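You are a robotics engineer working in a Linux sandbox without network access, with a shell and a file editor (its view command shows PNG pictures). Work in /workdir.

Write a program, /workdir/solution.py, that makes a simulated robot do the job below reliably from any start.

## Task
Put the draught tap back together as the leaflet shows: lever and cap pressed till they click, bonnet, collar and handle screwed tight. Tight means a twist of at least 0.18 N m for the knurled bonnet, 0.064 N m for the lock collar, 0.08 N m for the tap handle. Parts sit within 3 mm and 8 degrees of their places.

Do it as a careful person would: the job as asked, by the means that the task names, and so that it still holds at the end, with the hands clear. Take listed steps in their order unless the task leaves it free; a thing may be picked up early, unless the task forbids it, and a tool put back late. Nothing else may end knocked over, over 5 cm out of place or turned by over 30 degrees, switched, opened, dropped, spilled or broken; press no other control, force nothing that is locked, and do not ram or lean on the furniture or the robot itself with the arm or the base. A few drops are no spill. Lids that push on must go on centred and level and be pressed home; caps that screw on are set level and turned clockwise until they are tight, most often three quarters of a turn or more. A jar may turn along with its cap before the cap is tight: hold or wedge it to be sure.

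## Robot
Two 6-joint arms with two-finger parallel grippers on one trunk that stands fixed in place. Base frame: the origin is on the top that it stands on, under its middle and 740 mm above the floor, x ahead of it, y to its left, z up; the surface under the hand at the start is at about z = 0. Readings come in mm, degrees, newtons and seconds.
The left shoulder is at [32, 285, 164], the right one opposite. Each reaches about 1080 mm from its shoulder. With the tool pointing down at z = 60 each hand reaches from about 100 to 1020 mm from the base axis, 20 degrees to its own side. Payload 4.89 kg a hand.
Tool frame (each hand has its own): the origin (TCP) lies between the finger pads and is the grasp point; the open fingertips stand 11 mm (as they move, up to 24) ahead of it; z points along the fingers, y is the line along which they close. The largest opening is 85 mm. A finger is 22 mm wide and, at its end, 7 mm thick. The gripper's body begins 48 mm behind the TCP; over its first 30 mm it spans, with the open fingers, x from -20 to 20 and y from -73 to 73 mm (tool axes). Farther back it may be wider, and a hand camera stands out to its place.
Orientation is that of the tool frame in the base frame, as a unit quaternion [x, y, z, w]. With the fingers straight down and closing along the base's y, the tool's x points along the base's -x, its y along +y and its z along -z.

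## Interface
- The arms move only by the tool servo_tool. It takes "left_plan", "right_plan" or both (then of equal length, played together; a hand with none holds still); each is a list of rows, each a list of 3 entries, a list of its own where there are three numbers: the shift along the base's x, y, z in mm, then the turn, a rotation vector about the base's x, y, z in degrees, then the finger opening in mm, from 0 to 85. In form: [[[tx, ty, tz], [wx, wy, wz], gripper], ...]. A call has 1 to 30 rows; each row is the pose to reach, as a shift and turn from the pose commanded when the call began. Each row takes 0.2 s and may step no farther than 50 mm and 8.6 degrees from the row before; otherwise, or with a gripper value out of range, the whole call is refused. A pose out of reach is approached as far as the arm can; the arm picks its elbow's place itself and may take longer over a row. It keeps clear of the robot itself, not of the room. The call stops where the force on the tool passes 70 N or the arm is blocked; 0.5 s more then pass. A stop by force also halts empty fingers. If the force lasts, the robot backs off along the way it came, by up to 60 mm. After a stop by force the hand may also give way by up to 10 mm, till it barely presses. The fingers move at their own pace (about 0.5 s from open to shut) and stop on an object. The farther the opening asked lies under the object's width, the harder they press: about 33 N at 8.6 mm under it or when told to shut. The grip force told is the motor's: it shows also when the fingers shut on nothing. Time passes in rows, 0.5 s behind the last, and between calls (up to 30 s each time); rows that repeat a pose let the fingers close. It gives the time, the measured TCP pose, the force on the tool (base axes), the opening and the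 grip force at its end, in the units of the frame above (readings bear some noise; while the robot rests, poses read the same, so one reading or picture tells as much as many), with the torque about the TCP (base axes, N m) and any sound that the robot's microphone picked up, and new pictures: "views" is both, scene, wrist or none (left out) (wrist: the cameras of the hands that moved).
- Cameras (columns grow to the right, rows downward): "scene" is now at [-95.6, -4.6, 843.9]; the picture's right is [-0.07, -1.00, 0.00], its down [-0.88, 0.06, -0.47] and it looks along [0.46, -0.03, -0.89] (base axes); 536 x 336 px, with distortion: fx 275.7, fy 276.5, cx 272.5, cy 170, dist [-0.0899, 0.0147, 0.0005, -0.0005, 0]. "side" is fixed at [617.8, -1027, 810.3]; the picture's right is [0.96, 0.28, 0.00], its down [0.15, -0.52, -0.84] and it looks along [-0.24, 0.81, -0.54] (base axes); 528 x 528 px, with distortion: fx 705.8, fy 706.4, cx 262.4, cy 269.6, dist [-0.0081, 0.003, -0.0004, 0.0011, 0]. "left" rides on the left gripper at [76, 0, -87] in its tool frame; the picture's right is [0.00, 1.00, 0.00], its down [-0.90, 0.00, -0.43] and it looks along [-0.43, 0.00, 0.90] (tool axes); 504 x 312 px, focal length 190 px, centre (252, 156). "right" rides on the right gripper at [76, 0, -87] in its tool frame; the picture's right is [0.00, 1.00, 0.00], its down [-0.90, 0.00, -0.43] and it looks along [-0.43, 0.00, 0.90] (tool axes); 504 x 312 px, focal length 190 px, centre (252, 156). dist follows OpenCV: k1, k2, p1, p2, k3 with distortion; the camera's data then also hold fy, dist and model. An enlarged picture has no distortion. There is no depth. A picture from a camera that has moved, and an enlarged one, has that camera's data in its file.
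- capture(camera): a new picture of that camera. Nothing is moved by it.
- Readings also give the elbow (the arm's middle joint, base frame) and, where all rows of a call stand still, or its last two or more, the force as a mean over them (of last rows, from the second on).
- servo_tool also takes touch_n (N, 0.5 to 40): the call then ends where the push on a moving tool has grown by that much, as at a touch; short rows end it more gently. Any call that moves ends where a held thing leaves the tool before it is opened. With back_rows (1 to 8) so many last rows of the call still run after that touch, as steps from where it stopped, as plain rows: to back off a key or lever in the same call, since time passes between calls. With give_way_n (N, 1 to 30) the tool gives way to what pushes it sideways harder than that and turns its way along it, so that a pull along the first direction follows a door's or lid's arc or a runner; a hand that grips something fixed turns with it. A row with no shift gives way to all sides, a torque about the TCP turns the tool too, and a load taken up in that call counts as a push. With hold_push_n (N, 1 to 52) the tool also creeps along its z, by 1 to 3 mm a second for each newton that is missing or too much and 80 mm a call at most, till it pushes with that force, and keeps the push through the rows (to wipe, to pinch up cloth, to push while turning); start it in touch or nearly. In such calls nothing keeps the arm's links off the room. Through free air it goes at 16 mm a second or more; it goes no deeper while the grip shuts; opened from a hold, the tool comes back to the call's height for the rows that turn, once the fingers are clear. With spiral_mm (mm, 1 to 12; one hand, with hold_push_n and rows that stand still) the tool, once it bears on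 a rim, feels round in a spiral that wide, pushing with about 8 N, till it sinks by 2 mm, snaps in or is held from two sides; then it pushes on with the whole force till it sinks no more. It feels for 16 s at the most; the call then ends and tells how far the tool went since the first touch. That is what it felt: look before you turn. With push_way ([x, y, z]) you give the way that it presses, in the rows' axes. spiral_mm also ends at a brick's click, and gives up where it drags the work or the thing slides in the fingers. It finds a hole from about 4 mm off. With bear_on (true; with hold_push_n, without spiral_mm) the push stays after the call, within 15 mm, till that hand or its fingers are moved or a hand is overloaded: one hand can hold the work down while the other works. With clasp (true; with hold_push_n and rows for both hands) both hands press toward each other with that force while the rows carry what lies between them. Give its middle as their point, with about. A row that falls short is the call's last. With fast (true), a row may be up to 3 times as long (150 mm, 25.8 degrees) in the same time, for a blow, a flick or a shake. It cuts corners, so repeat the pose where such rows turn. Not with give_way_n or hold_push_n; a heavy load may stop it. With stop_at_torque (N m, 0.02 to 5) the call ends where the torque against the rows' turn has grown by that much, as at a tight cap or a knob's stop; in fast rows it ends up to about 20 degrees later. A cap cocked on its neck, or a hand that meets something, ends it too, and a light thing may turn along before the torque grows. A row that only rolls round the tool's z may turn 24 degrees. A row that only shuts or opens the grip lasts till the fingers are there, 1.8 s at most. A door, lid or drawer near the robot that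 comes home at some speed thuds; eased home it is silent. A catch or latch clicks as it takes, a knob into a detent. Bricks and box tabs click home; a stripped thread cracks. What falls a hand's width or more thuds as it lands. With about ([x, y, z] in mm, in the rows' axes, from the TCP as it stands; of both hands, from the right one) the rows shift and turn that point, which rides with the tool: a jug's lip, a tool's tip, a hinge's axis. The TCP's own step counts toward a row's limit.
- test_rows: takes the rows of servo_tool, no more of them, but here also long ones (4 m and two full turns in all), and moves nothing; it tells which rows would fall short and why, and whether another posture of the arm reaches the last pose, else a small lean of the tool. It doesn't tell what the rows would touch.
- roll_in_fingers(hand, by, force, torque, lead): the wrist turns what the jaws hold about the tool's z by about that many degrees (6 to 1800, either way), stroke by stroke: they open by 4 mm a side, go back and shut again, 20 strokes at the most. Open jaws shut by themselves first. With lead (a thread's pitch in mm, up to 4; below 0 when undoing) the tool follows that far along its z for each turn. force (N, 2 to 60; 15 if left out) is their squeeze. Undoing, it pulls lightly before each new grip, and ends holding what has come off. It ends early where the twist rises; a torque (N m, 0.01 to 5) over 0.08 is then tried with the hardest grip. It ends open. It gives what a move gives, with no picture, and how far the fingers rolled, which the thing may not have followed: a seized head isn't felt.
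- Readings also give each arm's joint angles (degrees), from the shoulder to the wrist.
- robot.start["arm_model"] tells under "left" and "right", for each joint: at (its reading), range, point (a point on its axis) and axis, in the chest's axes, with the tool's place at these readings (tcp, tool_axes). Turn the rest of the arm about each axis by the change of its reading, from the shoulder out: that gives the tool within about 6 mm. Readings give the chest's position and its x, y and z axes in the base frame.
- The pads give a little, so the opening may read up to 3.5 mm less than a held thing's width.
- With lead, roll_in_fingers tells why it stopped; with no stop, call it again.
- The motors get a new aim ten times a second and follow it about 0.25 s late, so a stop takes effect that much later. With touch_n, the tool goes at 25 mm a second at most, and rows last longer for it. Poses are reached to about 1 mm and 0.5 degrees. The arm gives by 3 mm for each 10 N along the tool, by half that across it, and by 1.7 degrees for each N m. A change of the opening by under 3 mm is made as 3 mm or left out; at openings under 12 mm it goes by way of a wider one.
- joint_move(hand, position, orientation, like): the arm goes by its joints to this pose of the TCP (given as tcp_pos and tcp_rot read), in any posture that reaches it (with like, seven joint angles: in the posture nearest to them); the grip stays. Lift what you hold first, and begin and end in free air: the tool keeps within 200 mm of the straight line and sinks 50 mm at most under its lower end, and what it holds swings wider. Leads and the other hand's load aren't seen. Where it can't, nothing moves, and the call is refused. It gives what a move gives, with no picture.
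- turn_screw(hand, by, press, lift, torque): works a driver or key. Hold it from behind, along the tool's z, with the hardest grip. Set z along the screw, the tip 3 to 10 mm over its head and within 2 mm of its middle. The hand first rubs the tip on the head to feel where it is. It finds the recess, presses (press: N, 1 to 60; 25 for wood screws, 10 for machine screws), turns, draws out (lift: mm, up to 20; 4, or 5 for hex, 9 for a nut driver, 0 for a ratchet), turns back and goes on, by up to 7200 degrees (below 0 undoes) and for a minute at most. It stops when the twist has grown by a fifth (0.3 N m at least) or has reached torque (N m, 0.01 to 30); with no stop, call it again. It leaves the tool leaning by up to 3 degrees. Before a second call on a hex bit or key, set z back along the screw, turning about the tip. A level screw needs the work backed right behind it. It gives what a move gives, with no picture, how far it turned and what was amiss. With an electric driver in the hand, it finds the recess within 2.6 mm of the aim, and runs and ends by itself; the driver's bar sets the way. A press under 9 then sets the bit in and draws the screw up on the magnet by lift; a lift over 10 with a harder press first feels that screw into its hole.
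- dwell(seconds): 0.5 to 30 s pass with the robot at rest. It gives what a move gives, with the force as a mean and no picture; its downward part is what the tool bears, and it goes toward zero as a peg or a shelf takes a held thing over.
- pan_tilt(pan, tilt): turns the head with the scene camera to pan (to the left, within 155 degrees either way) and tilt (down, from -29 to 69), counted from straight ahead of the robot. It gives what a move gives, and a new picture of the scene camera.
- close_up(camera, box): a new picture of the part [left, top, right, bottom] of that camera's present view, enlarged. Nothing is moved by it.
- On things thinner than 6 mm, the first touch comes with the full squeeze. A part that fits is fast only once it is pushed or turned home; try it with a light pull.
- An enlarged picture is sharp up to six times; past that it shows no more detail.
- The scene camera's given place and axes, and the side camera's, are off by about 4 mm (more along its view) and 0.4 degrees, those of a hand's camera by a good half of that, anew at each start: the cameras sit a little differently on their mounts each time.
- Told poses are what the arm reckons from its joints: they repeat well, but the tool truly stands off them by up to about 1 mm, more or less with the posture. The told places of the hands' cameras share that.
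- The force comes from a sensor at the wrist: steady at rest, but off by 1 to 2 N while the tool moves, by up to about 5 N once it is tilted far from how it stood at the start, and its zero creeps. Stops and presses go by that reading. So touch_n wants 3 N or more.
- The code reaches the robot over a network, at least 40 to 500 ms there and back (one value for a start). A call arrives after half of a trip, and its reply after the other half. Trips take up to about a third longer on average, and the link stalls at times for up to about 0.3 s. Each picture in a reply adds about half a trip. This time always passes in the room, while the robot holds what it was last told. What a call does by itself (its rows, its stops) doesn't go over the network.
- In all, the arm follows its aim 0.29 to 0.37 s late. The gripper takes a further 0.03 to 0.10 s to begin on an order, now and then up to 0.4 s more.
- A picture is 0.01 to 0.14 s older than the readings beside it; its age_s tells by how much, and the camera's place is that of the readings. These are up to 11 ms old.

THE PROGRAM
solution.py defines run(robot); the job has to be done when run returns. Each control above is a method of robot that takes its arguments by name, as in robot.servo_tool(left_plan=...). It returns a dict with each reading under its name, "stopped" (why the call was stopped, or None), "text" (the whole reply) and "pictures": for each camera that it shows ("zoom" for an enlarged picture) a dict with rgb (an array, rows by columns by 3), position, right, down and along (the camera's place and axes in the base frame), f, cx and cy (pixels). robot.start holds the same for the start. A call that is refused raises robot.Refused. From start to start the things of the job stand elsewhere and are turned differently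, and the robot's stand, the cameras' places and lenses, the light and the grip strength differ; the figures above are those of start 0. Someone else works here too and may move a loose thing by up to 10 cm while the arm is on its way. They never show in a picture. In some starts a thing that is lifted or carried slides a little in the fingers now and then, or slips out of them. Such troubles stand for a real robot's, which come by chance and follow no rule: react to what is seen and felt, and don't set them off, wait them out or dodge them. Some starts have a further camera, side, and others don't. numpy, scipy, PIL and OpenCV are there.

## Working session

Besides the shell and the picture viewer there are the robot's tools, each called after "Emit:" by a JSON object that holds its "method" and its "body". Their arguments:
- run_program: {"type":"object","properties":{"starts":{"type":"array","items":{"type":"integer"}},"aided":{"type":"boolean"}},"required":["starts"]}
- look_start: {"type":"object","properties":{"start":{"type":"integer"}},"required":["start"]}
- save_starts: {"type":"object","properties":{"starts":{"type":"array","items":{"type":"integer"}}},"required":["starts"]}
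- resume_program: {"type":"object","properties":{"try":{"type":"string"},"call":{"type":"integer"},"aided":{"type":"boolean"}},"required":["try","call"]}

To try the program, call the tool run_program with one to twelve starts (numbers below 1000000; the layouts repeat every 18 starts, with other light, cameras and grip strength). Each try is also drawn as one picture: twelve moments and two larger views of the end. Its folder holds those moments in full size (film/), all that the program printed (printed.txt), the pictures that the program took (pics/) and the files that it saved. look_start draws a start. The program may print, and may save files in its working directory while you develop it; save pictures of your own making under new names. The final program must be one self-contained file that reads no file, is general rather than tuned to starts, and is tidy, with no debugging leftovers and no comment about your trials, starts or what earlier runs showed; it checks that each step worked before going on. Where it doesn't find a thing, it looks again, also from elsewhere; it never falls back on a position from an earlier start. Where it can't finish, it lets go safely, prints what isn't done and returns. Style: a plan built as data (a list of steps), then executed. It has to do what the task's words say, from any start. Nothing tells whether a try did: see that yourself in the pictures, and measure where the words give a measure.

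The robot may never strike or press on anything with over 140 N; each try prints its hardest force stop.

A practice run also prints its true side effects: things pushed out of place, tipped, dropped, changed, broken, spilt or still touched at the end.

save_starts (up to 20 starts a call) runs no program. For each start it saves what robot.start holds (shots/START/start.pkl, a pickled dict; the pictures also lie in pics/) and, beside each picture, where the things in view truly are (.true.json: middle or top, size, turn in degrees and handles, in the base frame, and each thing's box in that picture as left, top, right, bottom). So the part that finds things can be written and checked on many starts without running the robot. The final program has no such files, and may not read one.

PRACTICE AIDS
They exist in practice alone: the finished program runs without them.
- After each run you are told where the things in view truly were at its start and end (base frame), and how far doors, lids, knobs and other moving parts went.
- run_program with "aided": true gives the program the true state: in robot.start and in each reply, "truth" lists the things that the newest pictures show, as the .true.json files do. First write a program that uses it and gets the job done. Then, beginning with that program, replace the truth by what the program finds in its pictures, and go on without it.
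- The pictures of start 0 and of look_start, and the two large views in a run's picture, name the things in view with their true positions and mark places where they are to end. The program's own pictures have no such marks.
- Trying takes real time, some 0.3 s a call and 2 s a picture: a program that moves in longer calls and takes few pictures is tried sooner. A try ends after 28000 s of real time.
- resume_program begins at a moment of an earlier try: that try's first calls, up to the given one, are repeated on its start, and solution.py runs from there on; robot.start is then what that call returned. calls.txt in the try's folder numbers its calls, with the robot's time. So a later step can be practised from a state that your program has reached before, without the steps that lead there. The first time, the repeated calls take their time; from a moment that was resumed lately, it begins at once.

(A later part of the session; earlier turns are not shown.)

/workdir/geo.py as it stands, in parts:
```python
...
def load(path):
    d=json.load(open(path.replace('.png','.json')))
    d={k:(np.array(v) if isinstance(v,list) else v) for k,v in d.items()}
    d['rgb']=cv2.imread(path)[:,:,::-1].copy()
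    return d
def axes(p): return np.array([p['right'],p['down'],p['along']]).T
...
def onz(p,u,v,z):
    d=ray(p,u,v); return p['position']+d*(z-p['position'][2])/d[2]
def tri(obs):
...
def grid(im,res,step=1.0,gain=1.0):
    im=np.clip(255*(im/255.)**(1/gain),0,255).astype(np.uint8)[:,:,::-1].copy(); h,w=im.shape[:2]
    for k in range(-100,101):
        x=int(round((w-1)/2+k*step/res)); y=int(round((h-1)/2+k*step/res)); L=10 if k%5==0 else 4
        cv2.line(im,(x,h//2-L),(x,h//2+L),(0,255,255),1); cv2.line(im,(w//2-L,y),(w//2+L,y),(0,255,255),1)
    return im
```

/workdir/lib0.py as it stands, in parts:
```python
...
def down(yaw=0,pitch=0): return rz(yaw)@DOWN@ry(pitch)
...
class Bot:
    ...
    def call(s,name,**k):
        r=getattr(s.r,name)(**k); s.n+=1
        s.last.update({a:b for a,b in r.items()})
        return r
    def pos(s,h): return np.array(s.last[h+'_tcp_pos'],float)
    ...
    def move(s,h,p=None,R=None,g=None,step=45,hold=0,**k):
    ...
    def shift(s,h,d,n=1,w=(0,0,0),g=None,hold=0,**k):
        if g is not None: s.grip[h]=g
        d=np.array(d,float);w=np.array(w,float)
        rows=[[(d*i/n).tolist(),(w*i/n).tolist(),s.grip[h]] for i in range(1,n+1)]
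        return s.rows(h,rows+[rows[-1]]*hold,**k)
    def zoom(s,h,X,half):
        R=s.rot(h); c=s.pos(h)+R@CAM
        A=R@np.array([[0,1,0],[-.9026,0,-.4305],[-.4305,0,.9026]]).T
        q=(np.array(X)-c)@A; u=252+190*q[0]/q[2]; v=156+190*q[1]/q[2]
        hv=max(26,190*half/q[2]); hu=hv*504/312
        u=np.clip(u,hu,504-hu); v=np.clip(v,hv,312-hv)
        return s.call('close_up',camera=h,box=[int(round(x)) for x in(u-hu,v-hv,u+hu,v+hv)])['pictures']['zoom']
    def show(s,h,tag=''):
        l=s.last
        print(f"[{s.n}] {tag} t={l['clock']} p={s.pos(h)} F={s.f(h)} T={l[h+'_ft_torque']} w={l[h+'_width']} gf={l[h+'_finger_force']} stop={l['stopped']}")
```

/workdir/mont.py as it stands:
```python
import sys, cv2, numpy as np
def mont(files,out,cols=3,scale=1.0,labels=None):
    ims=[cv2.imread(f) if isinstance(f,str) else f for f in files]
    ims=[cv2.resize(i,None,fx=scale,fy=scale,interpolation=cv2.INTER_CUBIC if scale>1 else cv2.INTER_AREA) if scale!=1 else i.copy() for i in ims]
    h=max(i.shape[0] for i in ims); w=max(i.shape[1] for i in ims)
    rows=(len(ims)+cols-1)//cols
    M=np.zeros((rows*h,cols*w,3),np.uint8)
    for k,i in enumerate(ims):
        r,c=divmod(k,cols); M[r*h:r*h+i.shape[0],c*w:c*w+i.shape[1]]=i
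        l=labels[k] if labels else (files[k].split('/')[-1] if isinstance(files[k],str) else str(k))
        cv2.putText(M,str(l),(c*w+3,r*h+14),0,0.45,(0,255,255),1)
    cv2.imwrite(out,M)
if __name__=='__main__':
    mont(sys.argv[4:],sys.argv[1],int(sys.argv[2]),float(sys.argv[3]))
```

```bash
cd /workdir; cat > vis0.py <<'E'
from scipy.optimize import least_squares
from scipy.ndimage import map_coordinates
class View:
    def __init__(s,pic,mount=np.zeros(6)):
        s.pic=pic; s.rgb=np.asarray(pic['rgb'])
        A=np.array([pic['right'],pic['down'],pic['along']],float).T
        s.eye=np.array(pic['position'],float)+A@mount[:3]
        s.axes=A@Rot.from_rotvec(mount[3:],degrees=True).as_matrix()
        s.f=np.array([pic['f'],pic.get('fy',pic['f'])]); s.c=np.array([pic['cx'],pic['cy']]); s.dist=pic.get('dist')
    def project(s,X):
        q=(np.asarray(X,float)-s.eye)@s.axes; xy=q[...,:2]/np.maximum(q[...,2:],1e-3)
        if s.dist is not None:
            r2=np.minimum((xy**2).sum(-1,keepdims=True),2.5); xy=xy*(1+s.dist[0]*r2+s.dist[1]*r2*r2)
        return s.c+s.f*xy
    def sample(s,X):
        q=(s.project(X)-.5).astype(np.float32)
        return cv2.remap(s.rgb,q[...,0],q[...,1],cv2.INTER_LINEAR,borderMode=cv2.BORDER_REPLICATE)
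    def plan(s,c,half,res):
        a=np.arange(-round(half/res),round(half/res)+1)*res; U,V=np.meshgrid(a,a)
        return s.sample(np.stack([U,V,0*U],-1)+c)
    def at_height(s,X,z):
        return s.eye+(X-s.eye)*((z-s.eye[2])/(X[...,2:]-s.eye[2]))
def edge_field(im,res,sig,soft):
    L=cv2.GaussianBlur(np.log(im.astype(np.float32)+12),(0,0),sig/res)
    gx=cv2.Sobel(L,-1,1,0)/8/res; gy=cv2.Sobel(L,-1,0,1)/8/res
    m=np.sqrt((gx*gx+gy*gy).mean(2))+1e-6; w=1/(m*(m+soft))
    return (gx*gx-gy*gy).mean(2)*w,2*(gx*gy).mean(2)*w
def circle(r,dz,n=120):
    t=np.arange(n)*2*np.pi/n; N=np.stack([np.cos(t),np.sin(t),0*t],1)
    return N*r+[0,0,dz],N
def match(view,c,pts,nrm,reach,res,heights=(0,),soft=.5):
    size=np.abs(view.at_height(c+pts,c[2])-c).max()*1.15+res*3
    half=round((reach+size)/res)*res
    a,b=edge_field(view.plan(c,half,res),res,1.1*res,soft); best=(-1,None)
    n=int(size/res); m=int(round(half/res)); k=int(reach/res)
    for dz in heights:
        c2=view.at_height(c,c[2]+dz); q=(view.at_height(c2+pts,c[2])-c)[:,:2]/res+n
        th=2*np.arctan2(nrm[:,1],nrm[:,0]); K=np.zeros((2,2*n+2,2*n+2),np.float32); i=np.floor(q).astype(int); fr=q-i
        for dx in(0,1):
            for dy in(0,1):
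                w=np.abs(1-dx-fr[:,0])*np.abs(1-dy-fr[:,1])/len(pts)
                np.add.at(K[0],(i[:,1]+dy,i[:,0]+dx),w*np.cos(th)); np.add.at(K[1],(i[:,1]+dy,i[:,0]+dx),w*np.sin(th))
        S=(cv2.filter2D(a,-1,K[0],anchor=(n,n))+cv2.filter2D(b,-1,K[1],anchor=(n,n)))[m-k:m+k+1,m-k:m+k+1]
        y,x=np.unravel_index(S.argmax(),S.shape)
        if S[y,x]>best[0]: best=(float(S[y,x]),view.at_height(c+[(x-k)*res,(y-k)*res,0],c[2]+dz))
    return best
def snap(view,X,N,reach,step=.03):
    s=np.arange(-reach-.3,reach+.3001,step); T=np.cross(N,[0,0,1.])
    L=sum(np.log(view.sample(X[:,None]+N[:,None]*s[None,:,None]+T[:,None]*t).astype(np.float32)+12) for t in(-.2,0,.2))/3
    from scipy.ndimage import gaussian_filter1d
    g=np.linalg.norm(gaussian_filter1d(L,.08/step,axis=1,order=1),axis=2)/step
    pk=(g>=np.roll(g,1,1))&(g>np.roll(g,-1,1))&(np.abs(s)<=reach)
    sc=np.where(pk,g/(g+.6)*np.exp(-(s/reach)**2),0); j=sc.argmax(1); i=np.arange(len(X))
    return X+N*s[j][:,None],(g/(g+.6)*pk)[i,j]
E
cat > t1.py <<'E'
exec(open('lib0.py').read()); exec(open('vis0.py').read())
from geo import load
from mont import mont
d='runs/003_start0/pics/'
P=[load(d+f'{i:03d}_zoom.png') for i in (3,6,8,11,14,16)]
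X=np.array([325,-31,121.])
def model(g):
    cs=[circle(g[0],0),circle(g[1],0),circle(g[2],-g[3]),circle(g[2],-g[4])]
    return np.vstack([c[0] for c in cs]),np.vstack([c[1] for c in cs])
g=np.array([10.6,9.4,8.6,.9,20.4])
def visible(v,c,pts,g):
    q=v.at_height(c+pts,c[2]-g[3])-c
    return (pts[:,2]>-2)|(np.hypot(q[:,0],q[:,1])<g[2]-.5)
obs=[]
for p in P:
    v=View(p); pts,nr=model(g); m=visible(v,X,pts,g)
    s,c=match(v,X,pts[m],nr[m],6,.1,np.arange(-8,9,2)); print(round(s,2),c); obs.append(v.project(c))
def res(x): return np.r_[np.concatenate([(View(p,x[:6]).project(x[6:9])-o)/p['f']*150/.15 for p,o in zip(P,obs)]),x[:6]/[2,2,3,.25,.25,.25]]
x=least_squares(res,np.r_[np.zeros(6),X]).x; print(x,res(x))
x=np.r_[x,g]
for reach in(.6,.4,.3,.3):
    E=[]
    for p in P:
        v=View(p,x[:6]); pts,nr=model(x[9:]); m=visible(v,x[6:9],pts,x[9:]); Y,w=snap(v,x[6:9]+pts,nr,reach); E.append((v.project(Y),w*m))
    def res(x,sep=False):
        pts,nr=model(x[9:]); o=[]
        for p,(uv,w) in zip(P,E):
            v=View(p,x[:6]); d=np.c_[(uv-v.c)/v.f,np.ones(len(uv))]@v.axes.T; Z=x[6:9]+pts
            Y=v.eye+d*((Z[:,2]-v.eye[2])/d[:,2])[:,None]; o.append(((Y-Z)*nr).sum(1)*w/.3)
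        if sep: return o
        return np.r_[np.concatenate(o),x[:6]/[2,2,3,.25,.25,.25]*.5]
    x=least_squares(res,x,loss='soft_l1',f_scale=.3).x; print(x,[round(float(np.median(abs(o[o!=0])))*.3,3) for o in res(x,True)])
ims=[]
for p in P:
    v=View(p,x[:6]); im=v.rgb[:,:,::-1].copy(); im=cv2.resize((255*(im/255.)**.6).astype(np.uint8),None,fx=2,fy=2); pts,nr=model(x[9:]); m=visible(v,x[6:9],pts,x[9:])
    for q in v.project(x[6:9]+pts[m])[::2]*2: cv2.circle(im,(int(q[0]),int(q[1])),1,(0,0,255),-1)
    c=(v.project(x[6:9])*2).astype(int); ims.append(im[max(0,c[1]-190):c[1]+190,c[0]-190:c[0]+190])
mont(ims,'v/a.png',3)
E
python3 t1.py
```

```text
0.48 [322.22 -31.78 125.  ]
0.52 [322.  -30.9 121. ]
0.61 [325.3 -33.4 121. ]
0.51 [326.6 -28.5 121. ]
0.51 [323.2 -33.  121. ]
0.68 [326.7 -30.7 121. ]
[ -0.72  -1.82  -2.16  -0.01   0.47  -0.08 324.93 -30.52 113.07] [ 1.22  0.22 -1.2  -0.33  0.04  0.43  0.31 -0.48  0.53  0.29 -0.47 -0.11 -0.36 -0.91 -0.72 -0.04  1.88 -0.31]
[ -0.49  -4.01   2.21  -0.04   0.38  -0.02 324.91 -30.55 108.12  10.2    9.43   8.73   0.65  20.  ] [0.107, 0.109, 0.082, 0.075, 0.106, 0.14]
[ -0.54   0.18  -6.65  -0.06   0.41  -0.02 324.94 -30.5  118.01  10.11   9.47   8.8    0.73  19.85] [0.072, 0.066, 0.074, 0.063, 0.055, 0.074]
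[ -0.63   2.56 -11.65  -0.08   0.44  -0.02 324.96 -30.46 123.65  10.09   9.47   8.84   0.83  19.94] [0.051, 0.052, 0.063, 0.055, 0.044, 0.058]
[ -0.72   3.82 -14.28  -0.08   0.48  -0.03 324.98 -30.44 126.63  10.08   9.47   8.88   0.94  20.02] [0.052, 0.043, 0.058, 0.053, 0.041, 0.061]
```

View /workdir/v/a.png

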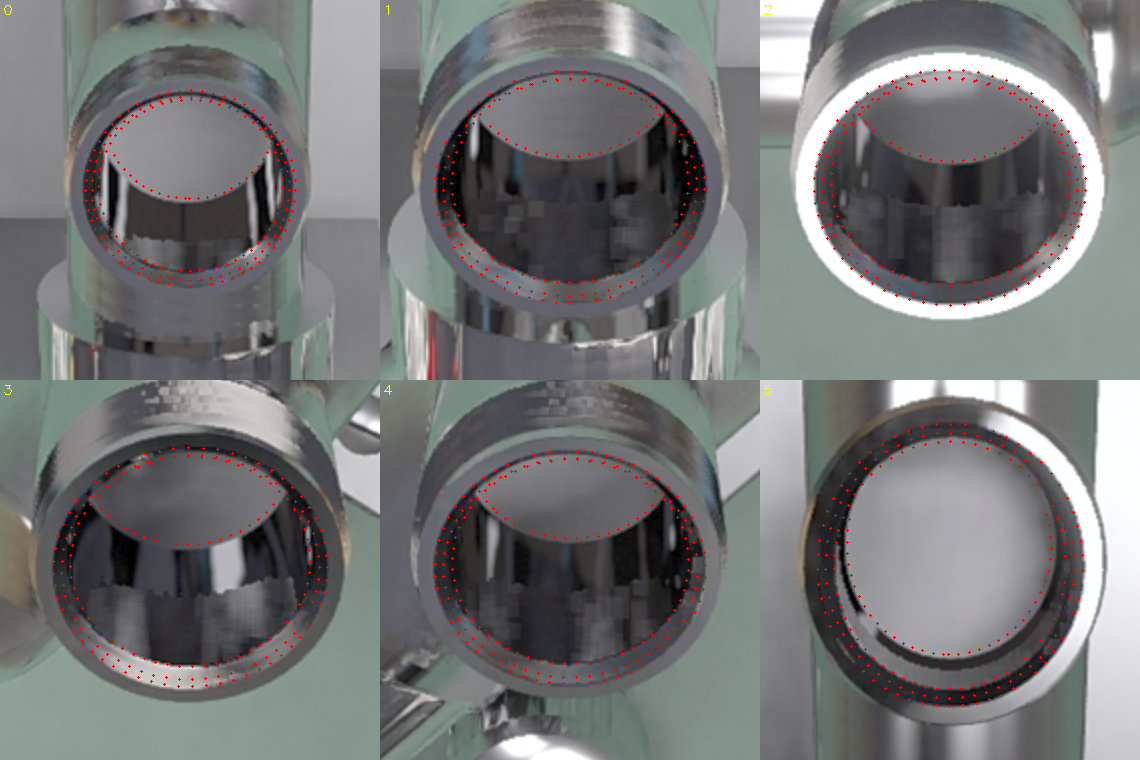

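```bash
cd /workdir; sed -i 's/X=np.array(\[325,-31,121.\])/X=np.array([325,-31,114.])/; s/g=np.array(\[10.6,9.4,8.6,.9,20.4\])/g=np.array([11.2,9.95,9.05,.95,21.5])/; s/\[2,2,3,.25,.25,.25\]\*.5/[2,2,3,.25,.25,.25]*2/; s/np.arange(-8,9,2)/np.arange(-6,7,1.5)/' t1.py; python3 t1.py
cat > main.py <<'E'
def run(robot):
    b=Bot(robot); h='right'
    b.move(h,[230,-130,300],down(0)); b.move(h,[230,-130,35])
    for g in (85,40,30,24,17,9,0):
        b.shift(h,[0,0,0],g=g,hold=4)
        r=b.shift(h,[0,0,-30],n=20,touch_n=4); b.show(h,f'g{g}')
        if g==0: print(r['text'])
        b.call('dwell',seconds=0.5); b.show(h,'  dwell')
        b.move(h,[230,-130,30])
    b.move(h,[230,-130,200]); b.zoom(h,b.pos(h)+[0,0,-15],15)
    b.move(h,[325+8,-30.5,200],g=20); b.move(h,[325+0,-30.5,145]); b.zoom(h,b.pos(h)+[0,0,-25],20)
    r=b.shift(h,[0,0,-20],n=20,touch_n=4); b.show(h,'neck'); b.call('dwell',seconds=0.5); b.show(h,'  dwell')
    b.zoom(h,b.pos(h)+[0,0,-25],20)
    b.move(h,[325,-30.5,145],g=0,hold=3)
    r=b.shift(h,[0,0,-35],n=25,touch_n=4); b.show(h,'neck closed'); b.call('dwell',seconds=0.5); b.show(h,'  dwell')
    b.move(h,[325,-30.5,200])
    # side views of parts
    T={t['name']:np.array(t['centre']) for t in robot.start['truth']}
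    b.move(h,[260,-130,200],down(0,0),g=85)
    for box in ([186-8,296-8,195+8,305+8],[180,395,208,422],[296,301,324,329],[340,297,367,322],[135,343,163,372],[240,352,281,383],[330,385,365,420],[330,420,365,455],[308,390,340,422],[248,270,280,302]):
        b.call('close_up',camera='side',box=box)
E
cat lib0.py main.py > solution.py
```

```text
0.48 [326.1  -31.79 115.5 ]
0.51 [326.2 -30.9 114. ]
0.58 [325.5 -29.3 114. ]
0.5 [323.4 -30.8 114. ]
0.5 [326.2 -30.1 114. ]
0.67 [327.3 -30.7 114. ]
[ -0.68  -1.71  -1.99   0.06   0.46  -0.09 324.93 -30.5  112.81] [ 1.17 -0.02 -1.2  -0.16  0.27  0.42  0.25 -0.58  0.4   0.35 -0.47 -0.06 -0.34 -0.86 -0.66  0.25  1.83 -0.35]
[ -1.22   1.47  -9.01  -0.01   0.65  -0.11 324.96 -30.46 120.78  11.39  10.04   9.15   1.49  20.6 ] [0.068, 0.079, 0.055, 0.064, 0.061, 0.062]
[ -1.34   0.6   -7.37  -0.04   0.7   -0.09 324.96 -30.47 118.98  11.39  10.06   9.18   1.54  19.99] [0.042, 0.076, 0.058, 0.062, 0.055, 0.057]
[ -1.35   0.5   -7.19  -0.04   0.7   -0.09 324.96 -30.48 118.78  11.39  10.06   9.18   1.56  19.92] [0.036, 0.081, 0.053, 0.056, 0.055, 0.054]
[ -1.35   0.36  -6.9   -0.04   0.7   -0.09 324.95 -30.48 118.45  11.39  10.06   9.19   1.58  19.92] [0.036, 0.083, 0.056, 0.055, 0.055, 0.053]
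```

Emit:
{"method": "run_program", "body": {"starts": [0], "aided": true}}

```text
start 0: the program ran to its end; ended at 74 s after 53 calls; force stops 0; side effects: none; picture: runs/004_start0/film.png
truly, at the start (base frame, mm): ball seat middle [161.0, 24.0, 5.0], turned -77.0 degrees; bearing cup middle [277.0, -256.0, 5.0], turned -169.0 degrees; ball lever middle [352.0, -132.0, 6.0], turned -60.0 degrees; knurled bonnet middle [400.0, 40.0, 9.0], turned -94.0 degrees; lock collar middle [475.0, 87.0, 5.0], turned -102.0 degrees; tap handle middle [525.0, -263.0, 58.0], turned -52.0 degrees; handle cap middle [157.0, -164.0, 10.0], turned -43.0 degrees; tap leaflet middle [618.0, 79.0, 133.0], turned -95.0 degrees; drying board middle [503.0, -235.0, 14.0], turned -52.0 degrees
truly, at the end (base frame, mm): ball seat middle [161.0, 24.0, 5.0], turned -77.0 degrees; bearing cup middle [277.0, -256.0, 5.0], turned -169.0 degrees; ball lever middle [352.0, -132.0, 6.0], turned -60.0 degrees; knurled bonnet middle [400.0, 40.0, 9.0], turned -94.0 degrees; lock collar middle [475.0, 87.0, 5.0], turned -102.0 degrees; tap handle middle [525.0, -263.0, 58.0], turned -52.0 degrees; handle cap middle [157.0, -164.0, 10.0], turned -43.0 degrees; drying board middle [503.0, -235.0, 14.0], turned -52.0 degrees; tap leaflet middle [618.0, 79.0, 133.0], turned -95.0 degrees
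 t=38.9 p=[ 230.6 -130.2   24. ] F=[-0.2  0.1  0.2] T=[-0.02, -0.04, 0.01] w=16.6 gf=0.0 stop=None
[24] g9 t=44.2 p=[ 229.6 -130.2   24. ] F=[ 0.3 -0.2  0.6] T=[0.02, 0.02, 0.0] w=9.9 gf=0.0 stop=stopped in row 6 (right hand): the force on the tool changed by as much as was asked; the commanded pose now lies on the row's line, as far along as the tool got
[25]   dwell t=45.4 p=[ 229.6 -130.2   24. ] F=[ 0.1 -0.2  0.3] T=[0.02, -0.02, 0.0] w=9.9 gf=0.0 stop=None
[28] g0 t=50.8 p=[ 230.6 -129.6   23.7] F=[0.  0.1 0.7] T=[-0.04, -0.03, 0.03] w=0.0 gf=26.4 stop=stopped in row 7 (right hand): the force on the tool changed by as much as was asked; the commanded pose now lies on the row's line, as far along as the tool got
clock: 50.8
left_tcp_pos: [529.7, 185.5, 402.1]
left_tcp_rot: [0.0, 1.0, 0.0, 0.001]
left_ft_force: [-0.3, -0.1, 0.0]
left_ft_torque: [0.0, -0.05, 0.01]
left_width: 85.1
left_finger_force: 0.1
left_joint angles: [11.8, 2.6, 0.0, 79.3, 82.0, 90.0, 11.7]
left_elbow: [77.0, 409.0, 588.9]
right_tcp_pos: [230.6, -129.6, 23.7]
right_tcp_rot: [0.0, 1.0, 0.0, -0.001]
right_ft_force: [0.0, 0.1, 0.7]
right_ft_torque: [-0.04, -0.03, 0.03]
right_width: 0.0
right_finger_force: 26.4
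right_joint angles: [36.1, -1.7, 0.0, 147.2, 145.4, 90.0, 36.1]
right_elbow: [45.9, -421.9, 589.2]
right joints allow a turn about the tool's z of: [130.0, -210.0]
chest position: [0.0, 0.1, 163.9]
chest axes: [[1.0, 0.0, 0.0], [0.0, 1.0, 0.0], [0.0, 0.0, 1.0]]
head pan, tilt: [-4.1, 62.3]
stopped in row 7 (right hand): the force on the tool changed by as much as was asked; the commanded pose now lies on the row's line, as far along as the tool got
[29]   dwell t=52.0 p=[ 230.6 -129.6   23.7] F=[-0.3  0.1  0.4] T=[-0.03, -0.05, 0.02] w=0.0 gf=26.6 stop=None
[36] neck t=60.7 p=[325.5 -30.2 142.5] F=[ 0.1 -0.3  0.4] T=[0.04, 0.03, 0.0] w=19.8 gf=0.1 stop=stopped in row 6 (right hand): the force on the tool changed by as much as was asked; the commanded pose now lies on the row's line, as far along as the tool got
[37]   dwell t=61.9 p=[325.4 -30.1 142.5] F=[-0.4 -0.1  0.2] T=[0.01, -0.03, 0.0] w=19.8 gf=0.1 stop=None
[40] neck closed t=65.7 p=[325.3 -30.3 142.6] F=[0.1 0.2 0.4] T=[-0.02, -0.02, 0.0] w=0.0 gf=26.5 stop=stopped in row 5 (right hand): the force on the tool changed by as much as was asked; the commanded pose now lies on the row's line, as far along as the tool got
[41]   dwell t=67.0 p=[325.2 -30.2 142.6] F=[-0.1  0.  -0.2] T=[0.0, -0.01, 0.01] w=0.0 gf=26.6 stop=None
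```

```bash
cd /workdir; grep -E '^\[' runs/004_start0/printed.txt | grep -v dwell | cut -c1-110; python3 -c "
from mont import *
import glob
f=sorted(glob.glob('runs/004_start0/pics/*zoom.png'))
print(len(f))
ims=[cv2.imread(x) for x in f]
ims=[(255*(i/255.)**.6).astype(np.uint8) for i in ims]
mont(ims[:3],'v/a.png',3,1)
mont(ims[3:],'v/b.png',5,.62)
a=cv2.imread('v/a.png');b=cv2.imread('v/b.png');cv2.imwrite('v/a.png',np.vstack([np.pad(a,((0,0),(0,b.shape[1]-a.shape[1]),(0,0))),b]))
"
```

```text
[4] g85 t=10.9 p=[ 230.8 -129.8   10.6] F=[-0.4 -0.2  0.7] T=[0.02, -0.05, 0.01] w=85.1 gf=0.4 stop=stopped in
[8] g40 t=17.9 p=[ 230.  -130.1   22.3] F=[0.1 0.1 0.6] T=[-0.02, -0.01, 0.03] w=40.0 gf=0.0 stop=stopped in r
[12] g30 t=24.7 p=[ 229.7 -130.2   23.2] F=[-0.3  0.   0.8] T=[0.0, -0.09, 0.0] w=30.1 gf=0.1 stop=stopped in 
[16] g24 t=31.0 p=[ 229.5 -130.2   23.6] F=[ 0.2 -0.4  0.4] T=[0.03, 0.02, 0.0] w=24.0 gf=0.2 stop=stopped in 
[20] g17 t=37.6 p=[ 230.6 -130.2   24. ] F=[0.3 0.1 0.3] T=[-0.01, 0.01, 0.01] w=16.6 gf=0.1 stop=stopped in r
[24] g9 t=44.2 p=[ 229.6 -130.2   24. ] F=[ 0.3 -0.2  0.6] T=[0.02, 0.02, 0.0] w=9.9 gf=0.0 stop=stopped in ro
[28] g0 t=50.8 p=[ 230.6 -129.6   23.7] F=[0.  0.1 0.7] T=[-0.04, -0.03, 0.03] w=0.0 gf=26.4 stop=stopped in r
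[36] neck t=60.7 p=[325.5 -30.2 142.5] F=[ 0.1 -0.3  0.4] T=[0.04, 0.03, 0.0] w=19.8 gf=0.1 stop=stopped in ro
[40] neck closed t=65.7 p=[325.3 -30.3 142.6] F=[0.1 0.2 0.4] T=[-0.02, -0.02, 0.0] w=0.0 gf=26.5 stop=stopped
13
```

View /workdir/v/a.png

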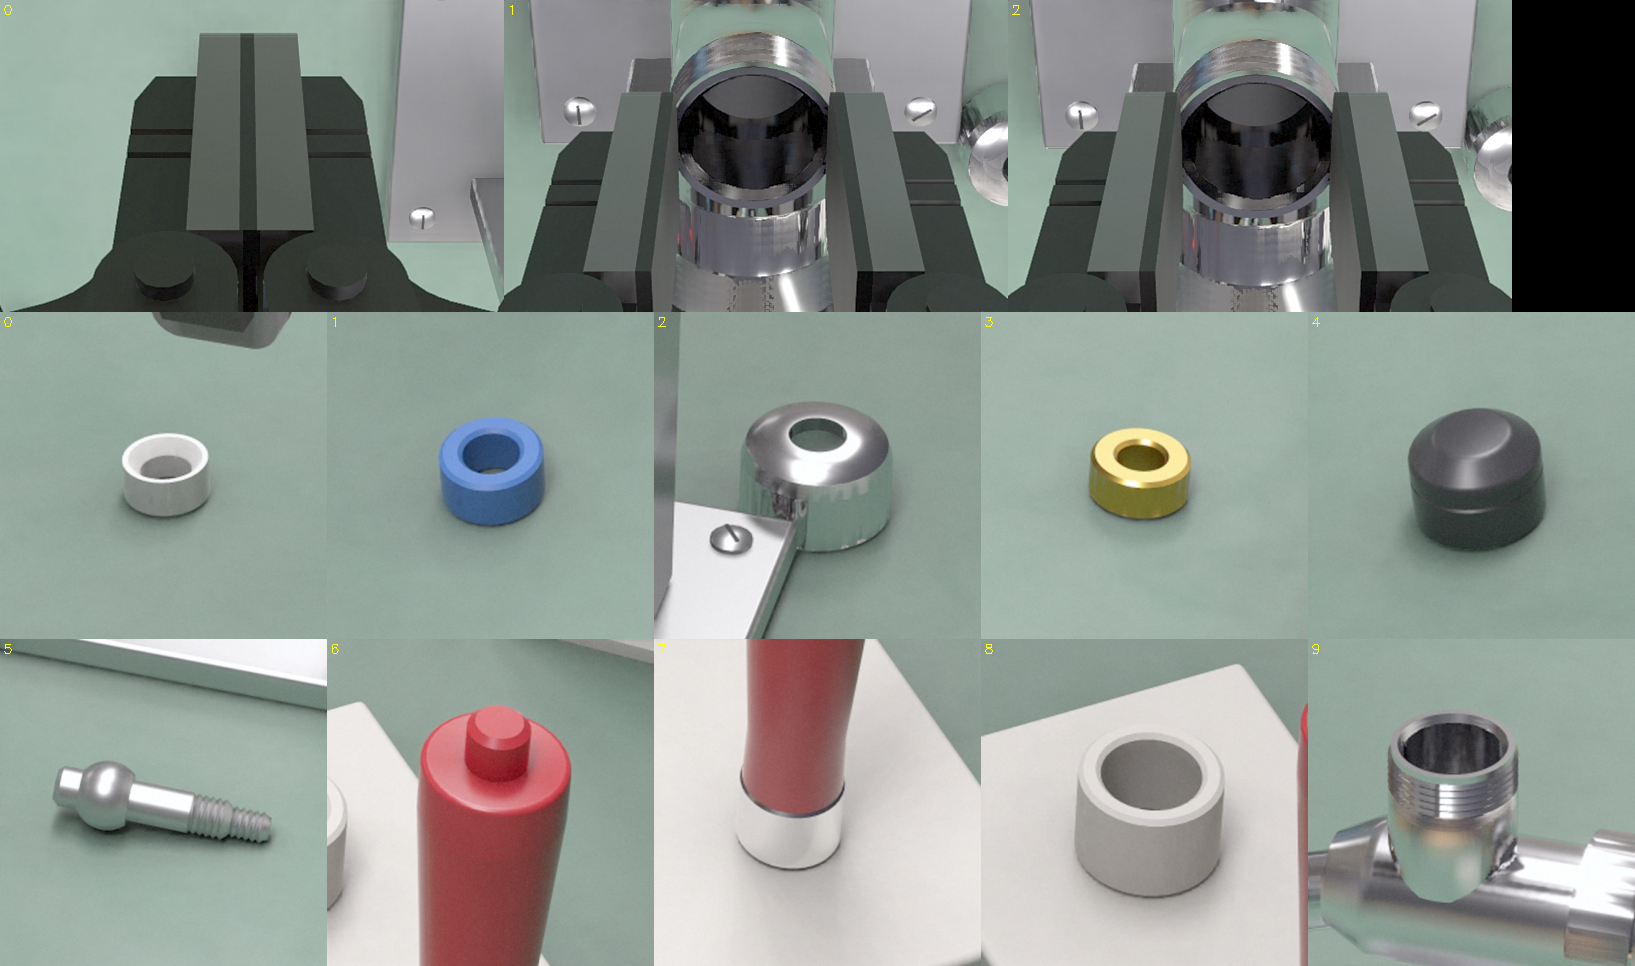

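```bash
cd /workdir; cat > t2.py <<'E'
exec(open('lib0.py').read()); exec(open('vis0.py').read())
from geo import load,grid,onz
from mont import mont
M=np.array([-1.35,0.36,-6.9,-0.04,0.7,-0.09])
d='runs/003_start0/pics/'
ims=[]
for i,c,r in((27,[277,-256,9],7.6),(37,[161,24,9],8.4),(42,[475,87,9],9.3),(32,[157,-164,15],12)):
    v=View(load(d+f'{i:03d}_zoom.png'),M); c=np.array(c,float)
    s,c=match(v,c,*circle(r,0),4,.08); print(s,c)
    ims.append(grid(v.plan(c,16,.08),.08,gain=1.8))
# side-camera profiles, drawn on the vertical plane through the axis
d='runs/004_start0/pics/'
import glob
f=sorted(glob.glob(d+'*zoom.png'))[3:]
def vert(p,uv,z,half=16,res=.08,h2=None):
    v=View(p); c=onz(p,uv[0],uv[1],z); e=np.cross([0,0,1.],v.eye-c); e/=np.linalg.norm(e)
    a=np.arange(-half,half+1e-6,res);U,V=np.meshgrid(a,-a)
    print('elev',np.degrees(np.arcsin((v.eye-c)[2]/np.linalg.norm(v.eye-c))))
    return grid(v.sample(c+U[...,None]*e+V[...,None]*[0,0,1.]),res,gain=1.3)
for k,uv,z in((2,(818-654,434-312),22),(4,(1477-1308,446-312),23),(6,(497-327,762-639),102),(8,(1151-981,774-639),31)):
    ims.append(vert(load(f[k]),np.array(uv)/.62,z))
mont(ims,'v/a.png',4)
p=load(f[5]); v=View(p); a=onz(p,62/.62,(788-639)/.62,11.5); b=onz(p,270/.62,(829-639)/.62,7); e=(b-a)/np.linalg.norm(b-a); c=(a+b)/2
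n=np.cross(e,v.eye-c); n/=np.linalg.norm(n); U,V=np.meshgrid(np.arange(-32,32,.04),np.arange(-10,10,.04))
im=grid(v.sample(c+U[...,None]*e+V[...,None]*n),.04,gain=1.3); A=cv2.imread('v/a.png'); cv2.imwrite('v/a.png',np.vstack([A[:,:1600],im[:,:1600]]))
E
python3 t2.py
```

```text
0.2710869610309601 [ 276.92 -257.04    9.  ]
0.37840110063552856 [161.88  23.28   9.  ]
0.496722936630249 [475.    86.36   9.  ]
0.4126216471195221 [ 156.6  -165.68   15.  ]
elev 35.80910903537829
elev 38.84687204729965
elev 42.51306183893875
elev 43.07186464425534
```

View /workdir/v/a.png

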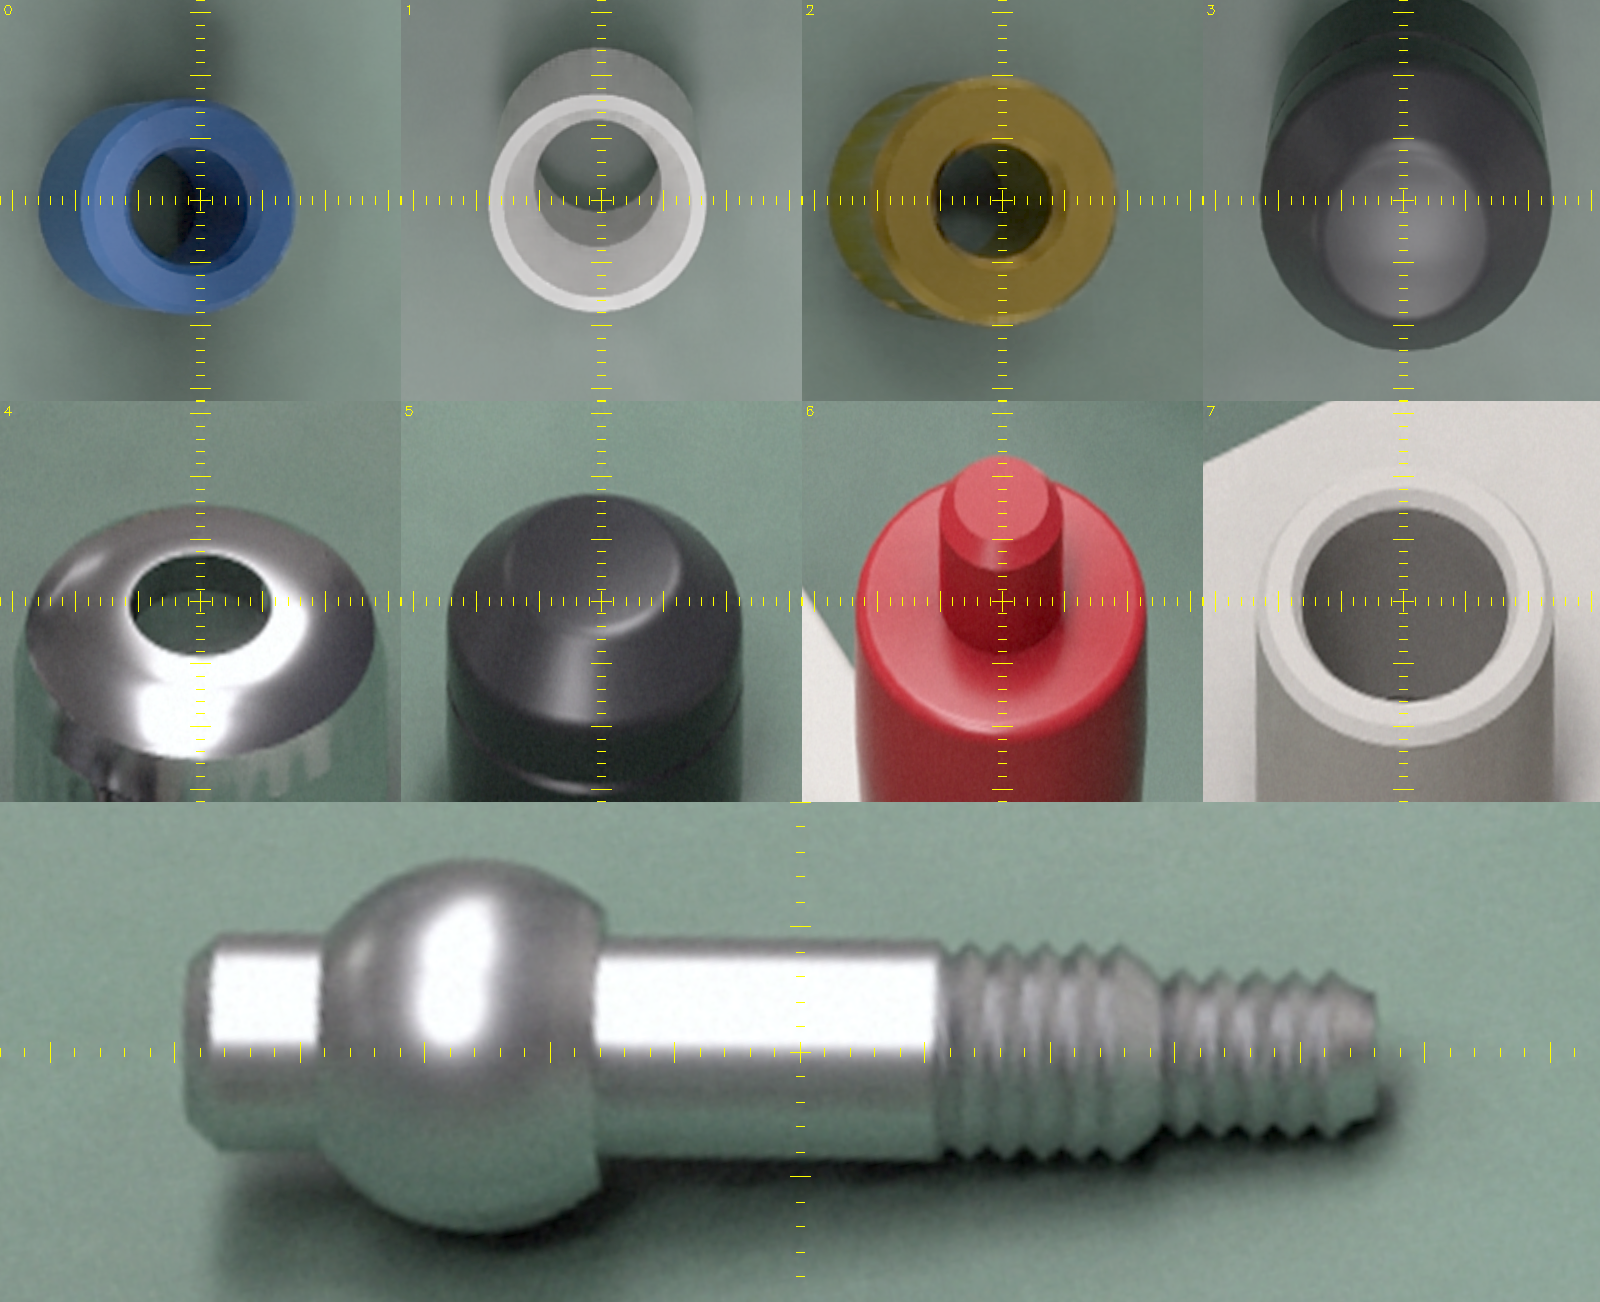

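```bash
cd /workdir; cat > main.py <<'E'
M=np.array([-1.35,0.36,-6.9,-0.04,0.7,-0.09])
N=np.array([324.95,-30.48,118.5])
def snd(r):
    return [l for l in r['text'].split('\n') if not l.startswith(('left_','right_','chest','head','clock','right joints','left joints'))]
def settle(b,h,p,R=None,tol=.2,log=False):
    for i in range(5):
        b.move(h,p,R); e=b.pos(h)-p
        if log: print('   settle',e)
        if np.abs(e).max()<=tol: break
def run(robot):
    b=Bot(robot); h='right'
    b.move(h,[161,24,300],down(60),g=40); settle(b,h,[161,24,70],down(60),log=True)
    v=View(b.zoom(h,[161,24,9],12),M)
    cs=[circle(8.65,0),circle(7.5,0),circle(4.9,-2.8)]; mod=np.vstack([c[0] for c in cs]),np.vstack([c[1] for c in cs])
    s,c=match(v,np.array([161,24,9.]),*mod,4,.08); print(s,c)
    settle(b,h,[c[0],c[1],24+4],down(60),log=True)
    r=b.shift(h,[0,0,0],g=8); b.show(h,'grip'); print(snd(r))
    b.move(h,[c[0],c[1],170]); b.show(h,'lifted')
    settle(b,h,[N[0],N[1],N[2]+24+4+6],down(30),log=True)
    p=b.pos(h); v=View(b.zoom(h,p-[0,0,19],12),M)
    s,c=match(v,p-[0,0,19],*mod,3,.08,np.arange(-2,2.1,.5)); print('in hand',s,c-p)
    r=b.shift(h,[0,0,-8],n=8,touch_n=3); b.show(h,'down'); print(snd(r))
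    b.zoom(h,N,12)
    r=b.shift(h,[0,0,0],g=24); b.show(h,'open'); print(snd(r))
    b.move(h,N+[0,0,50],g=50); b.zoom(h,N,14)
    # lever
    L=np.array([352,-132,6.])
    b.move(h,[L[0],L[1],170],down(0)); b.move(h,[L[0]+76,L[1],70],down(0))
    v=View(b.zoom(h,L,32),M); cv2.imwrite('lever.png',v.plan(L,32,.1)[::-1,:,::-1])
    b.move(h,[L[0],L[1],170],down(0))
E
cat lib0.py vis0.py main.py > solution.py
```

```text
(no output)
```

Emit:
{"method": "run_program", "body": {"starts": [0], "aided": true}}

```text
start 0: the program ran to its end; ended at 36 s after 27 calls; force stops 0; side effects: none; picture: runs/005_start0/film.png
truly, at the start (base frame, mm): ball seat middle [161.0, 24.0, 5.0], turned -77.0 degrees; bearing cup middle [277.0, -256.0, 5.0], turned -169.0 degrees; ball lever middle [352.0, -132.0, 6.0], turned -60.0 degrees; knurled bonnet middle [400.0, 40.0, 9.0], turned -94.0 degrees; lock collar middle [475.0, 87.0, 5.0], turned -102.0 degrees; tap handle middle [525.0, -263.0, 58.0], turned -52.0 degrees; handle cap middle [157.0, -164.0, 10.0], turned -43.0 degrees; tap leaflet middle [618.0, 79.0, 133.0], turned -95.0 degrees; drying board middle [503.0, -235.0, 14.0], turned -52.0 degrees
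truly, at the end (base frame, mm): ball seat middle [325.0, -30.0, 104.0], turned -104.0 degrees; bearing cup middle [277.0, -256.0, 5.0], turned -169.0 degrees; ball lever middle [352.0, -132.0, 6.0], turned -60.0 degrees; knurled bonnet middle [400.0, 40.0, 9.0], turned -94.0 degrees; lock collar middle [475.0, 87.0, 5.0], turned -102.0 degrees; tap handle middle [525.0, -263.0, 58.0], turned -52.0 degrees; handle cap middle [157.0, -164.0, 10.0], turned -43.0 degrees; drying board middle [503.0, -235.0, 14.0], turned -52.0 degrees; tap leaflet middle [618.0, 79.0, 133.0], turned -95.0 degrees
   settle [0.2 0.2 0.3]
   settle [0.3 0.4 0.2]
   settle [ 0.4 -0.7 -0.4]
   settle [-0.7  0.4  0.5]
   settle [0.3 0.4 0.5]
0.5739166736602783 [161.16  23.44   9.  ]
   settle [ 0.04 -1.04 -0.6 ]
   settle [0.24 0.06 0.1 ]
   settle [0.34 0.06 0.2 ]
   settle [-0.86 -0.14  0.3 ]
   settle [ 0.14  0.26 -0.8 ]
[13] grip t=17.0 p=[161.4  23.7  27.1] F=[-0.2  0.1  0.2] T=[-0.05, -0.03, 0.01] w=16.6 gf=27.5 stop=None
[]
[14] lifted t=18.9 p=[161.5  23.7 170.1] F=[-0.2  0.  -0.2] T=[-0.02, -0.04, -0.03] w=16.6 gf=27.0 stop=None
   settle [ 0.15 -0.42 -0.4 ]
   settle [-0.05 -0.02  0.8 ]
   settle [-0.05 -0.12 -0.2 ]
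in hand 0.36787474155426025 [ -0.12  -0.   -17.5 ]
[19] down t=25.9 p=[325.1 -30.5 144.3] F=[-0.2 -0.1  0.1] T=[0.01, -0.03, 0.02] w=16.6 gf=27.6 stop=None
[]
[21] open t=28.1 p=[325.2 -30.5 144.4] F=[-0.3 -0.4  0.4] T=[0.03, -0.04, 0.01] w=24.0 gf=0.1 stop=None
[]
```

```bash
cd /workdir; tail -n 3 runs/005_start0/calls.txt; python3 - <<'E'
exec(open('lib0.py').read()); exec(open('vis0.py').read())
from mont import mont
import glob
f=sorted(glob.glob('runs/005_start0/pics/*zoom.png'))
ims=[(255*(cv2.imread(x)/255.)**.7).astype(np.uint8) for x in f[1:4]]+[cv2.imread('runs/005_start0/lever.png')[100:540,100:540]]
mont(ims,'v/a.png',4,.8)
E
cat > main.py <<'E'
def run(robot):
    b=Bot(robot); h='right'
    p0=b.pos(h); cmd=p0.copy()
    def go(d,n=1,hold=0,**k):
        cmd[:]+=d; b.shift(h,d,n=n,hold=hold,**k); print(d,n,hold,k,'err',b.pos(h)-cmd,b.last['clock'])
    for i in range(4): go([0,0,0])
    for i in range(6): go([0.2,0,0])
    for i in range(3): go([0,0,0],hold=5)
    for i in range(3): go([0,0,10],n=5,hold=5); go([0,0,-10],n=5,hold=5)
    for i in range(3): go([0,0,10],n=1); go([0,0,-10],n=1)
    for i in range(2): b.call('dwell',seconds=3); print(b.pos(h)-cmd)
    for i in range(3): go([0,0,-3],n=10,touch_n=5)
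E
cat lib0.py vis0.py main.py > solution.py
```

```text
25 33.6 s servo_tool
26 33.8 s close_up
27 35.5 s servo_tool
```

Emit:
{"method": "resume_program", "body": {"try": "runs/005_start0", "call": 27, "aided": true}}

```text
start 0: the program ran to its end; ended at 94 s after 30 calls; force stops 0; side effects: none; picture: runs/006_start0/film.png
truly, at the start (base frame, mm): ball seat middle [161.0, 24.0, 5.0], turned -77.0 degrees; bearing cup middle [277.0, -256.0, 5.0], turned -169.0 degrees; ball lever middle [352.0, -132.0, 6.0], turned -60.0 degrees; knurled bonnet middle [400.0, 40.0, 9.0], turned -94.0 degrees; lock collar middle [475.0, 87.0, 5.0], turned -102.0 degrees; tap handle middle [525.0, -263.0, 58.0], turned -52.0 degrees; handle cap middle [157.0, -164.0, 10.0], turned -43.0 degrees; tap leaflet middle [618.0, 79.0, 133.0], turned -95.0 degrees; drying board middle [503.0, -235.0, 14.0], turned -52.0 degrees
truly, at the end (base frame, mm): ball seat middle [325.0, -30.0, 104.0], turned -104.0 degrees; bearing cup middle [277.0, -256.0, 5.0], turned -169.0 degrees; ball lever middle [352.0, -132.0, 6.0], turned -60.0 degrees; knurled bonnet middle [400.0, 40.0, 9.0], turned -94.0 degrees; lock collar middle [475.0, 87.0, 5.0], turned -102.0 degrees; tap handle middle [525.0, -263.0, 58.0], turned -52.0 degrees; handle cap middle [157.0, -164.0, 10.0], turned -43.0 degrees; drying board middle [503.0, -235.0, 14.0], turned -52.0 degrees; tap leaflet middle [618.0, 79.0, 133.0], turned -95.0 degrees
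[0, 0, 0] 1 0 {} err [ 0.3 -0.1  0.4] 36.7
[0, 0, 0] 1 0 {} err [ 0.3 -0.1  0.4] 37.8
[0, 0, 0] 1 0 {} err [ 0.3 -0.1  0.4] 38.9
[0, 0, 0] 1 0 {} err [ 0.3 -0.1  0.4] 40.1
[0.2, 0, 0] 1 0 {} err [ 0.1 -0.1  0.4] 41.2
[0.2, 0, 0] 1 0 {} err [-0.1 -0.1  0.4] 42.4
[0.2, 0, 0] 1 0 {} err [-0.3 -0.1  0.4] 43.5
[0.2, 0, 0] 1 0 {} err [ 0.7 -0.2  0.4] 44.7
[0.2, 0, 0] 1 0 {} err [ 0.4 -0.2  0.3] 45.8
[0.2, 0, 0] 1 0 {} err [ 0.3 -0.3  0.3] 46.9
[0, 0, 0] 1 5 {} err [ 0.3 -0.2  0.3] 49.1
[0, 0, 0] 1 5 {} err [ 0.3 -0.2  0.3] 51.2
[0, 0, 0] 1 5 {} err [ 0.2 -0.2  0.3] 53.3
[0, 0, 10] 5 5 {} err [ 0.1 -0.2  0.2] 56.3
[0, 0, -10] 5 5 {} err [ 0.2 -0.3  0.8] 59.2
[0, 0, 10] 5 5 {} err [ 0.4 -0.2  0.4] 62.1
[0, 0, -10] 5 5 {} err [ 0.5 -0.2  0.5] 65.1
[0, 0, 10] 5 5 {} err [ 0.6 -0.1  0.6] 68.0
[0, 0, -10] 5 5 {} err [0.5 0.  0.3] 71.0
[0, 0, 10] 1 0 {} err [0.4 0.  0.6] 72.1
[0, 0, -10] 1 0 {} err [0.6 0.1 0.4] 73.2
[0, 0, 10] 1 0 {} err [0.4 0.1 0.5] 74.4
[0, 0, -10] 1 0 {} err [0.5 0.2 1.1] 75.5
[0, 0, 10] 1 0 {} err [ 0.3 -0.1  0.1] 76.7
[0, 0, -10] 1 0 {} err [ 0.3 -0.1  1.3] 77.8
[0.3 0.1 0.6]
[0.4 0.1 0.6]
[0, 0, -3] 10 0 {'touch_n': 5} err [0.3 0.  0.3] 88.2
[0, 0, -3] 10 0 {'touch_n': 5} err [ 0.4 -0.1  0.5] 91.1
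[0, 0, -3] 10 0 {'touch_n': 5} err [0.4 0.  0.5] 94.1
```

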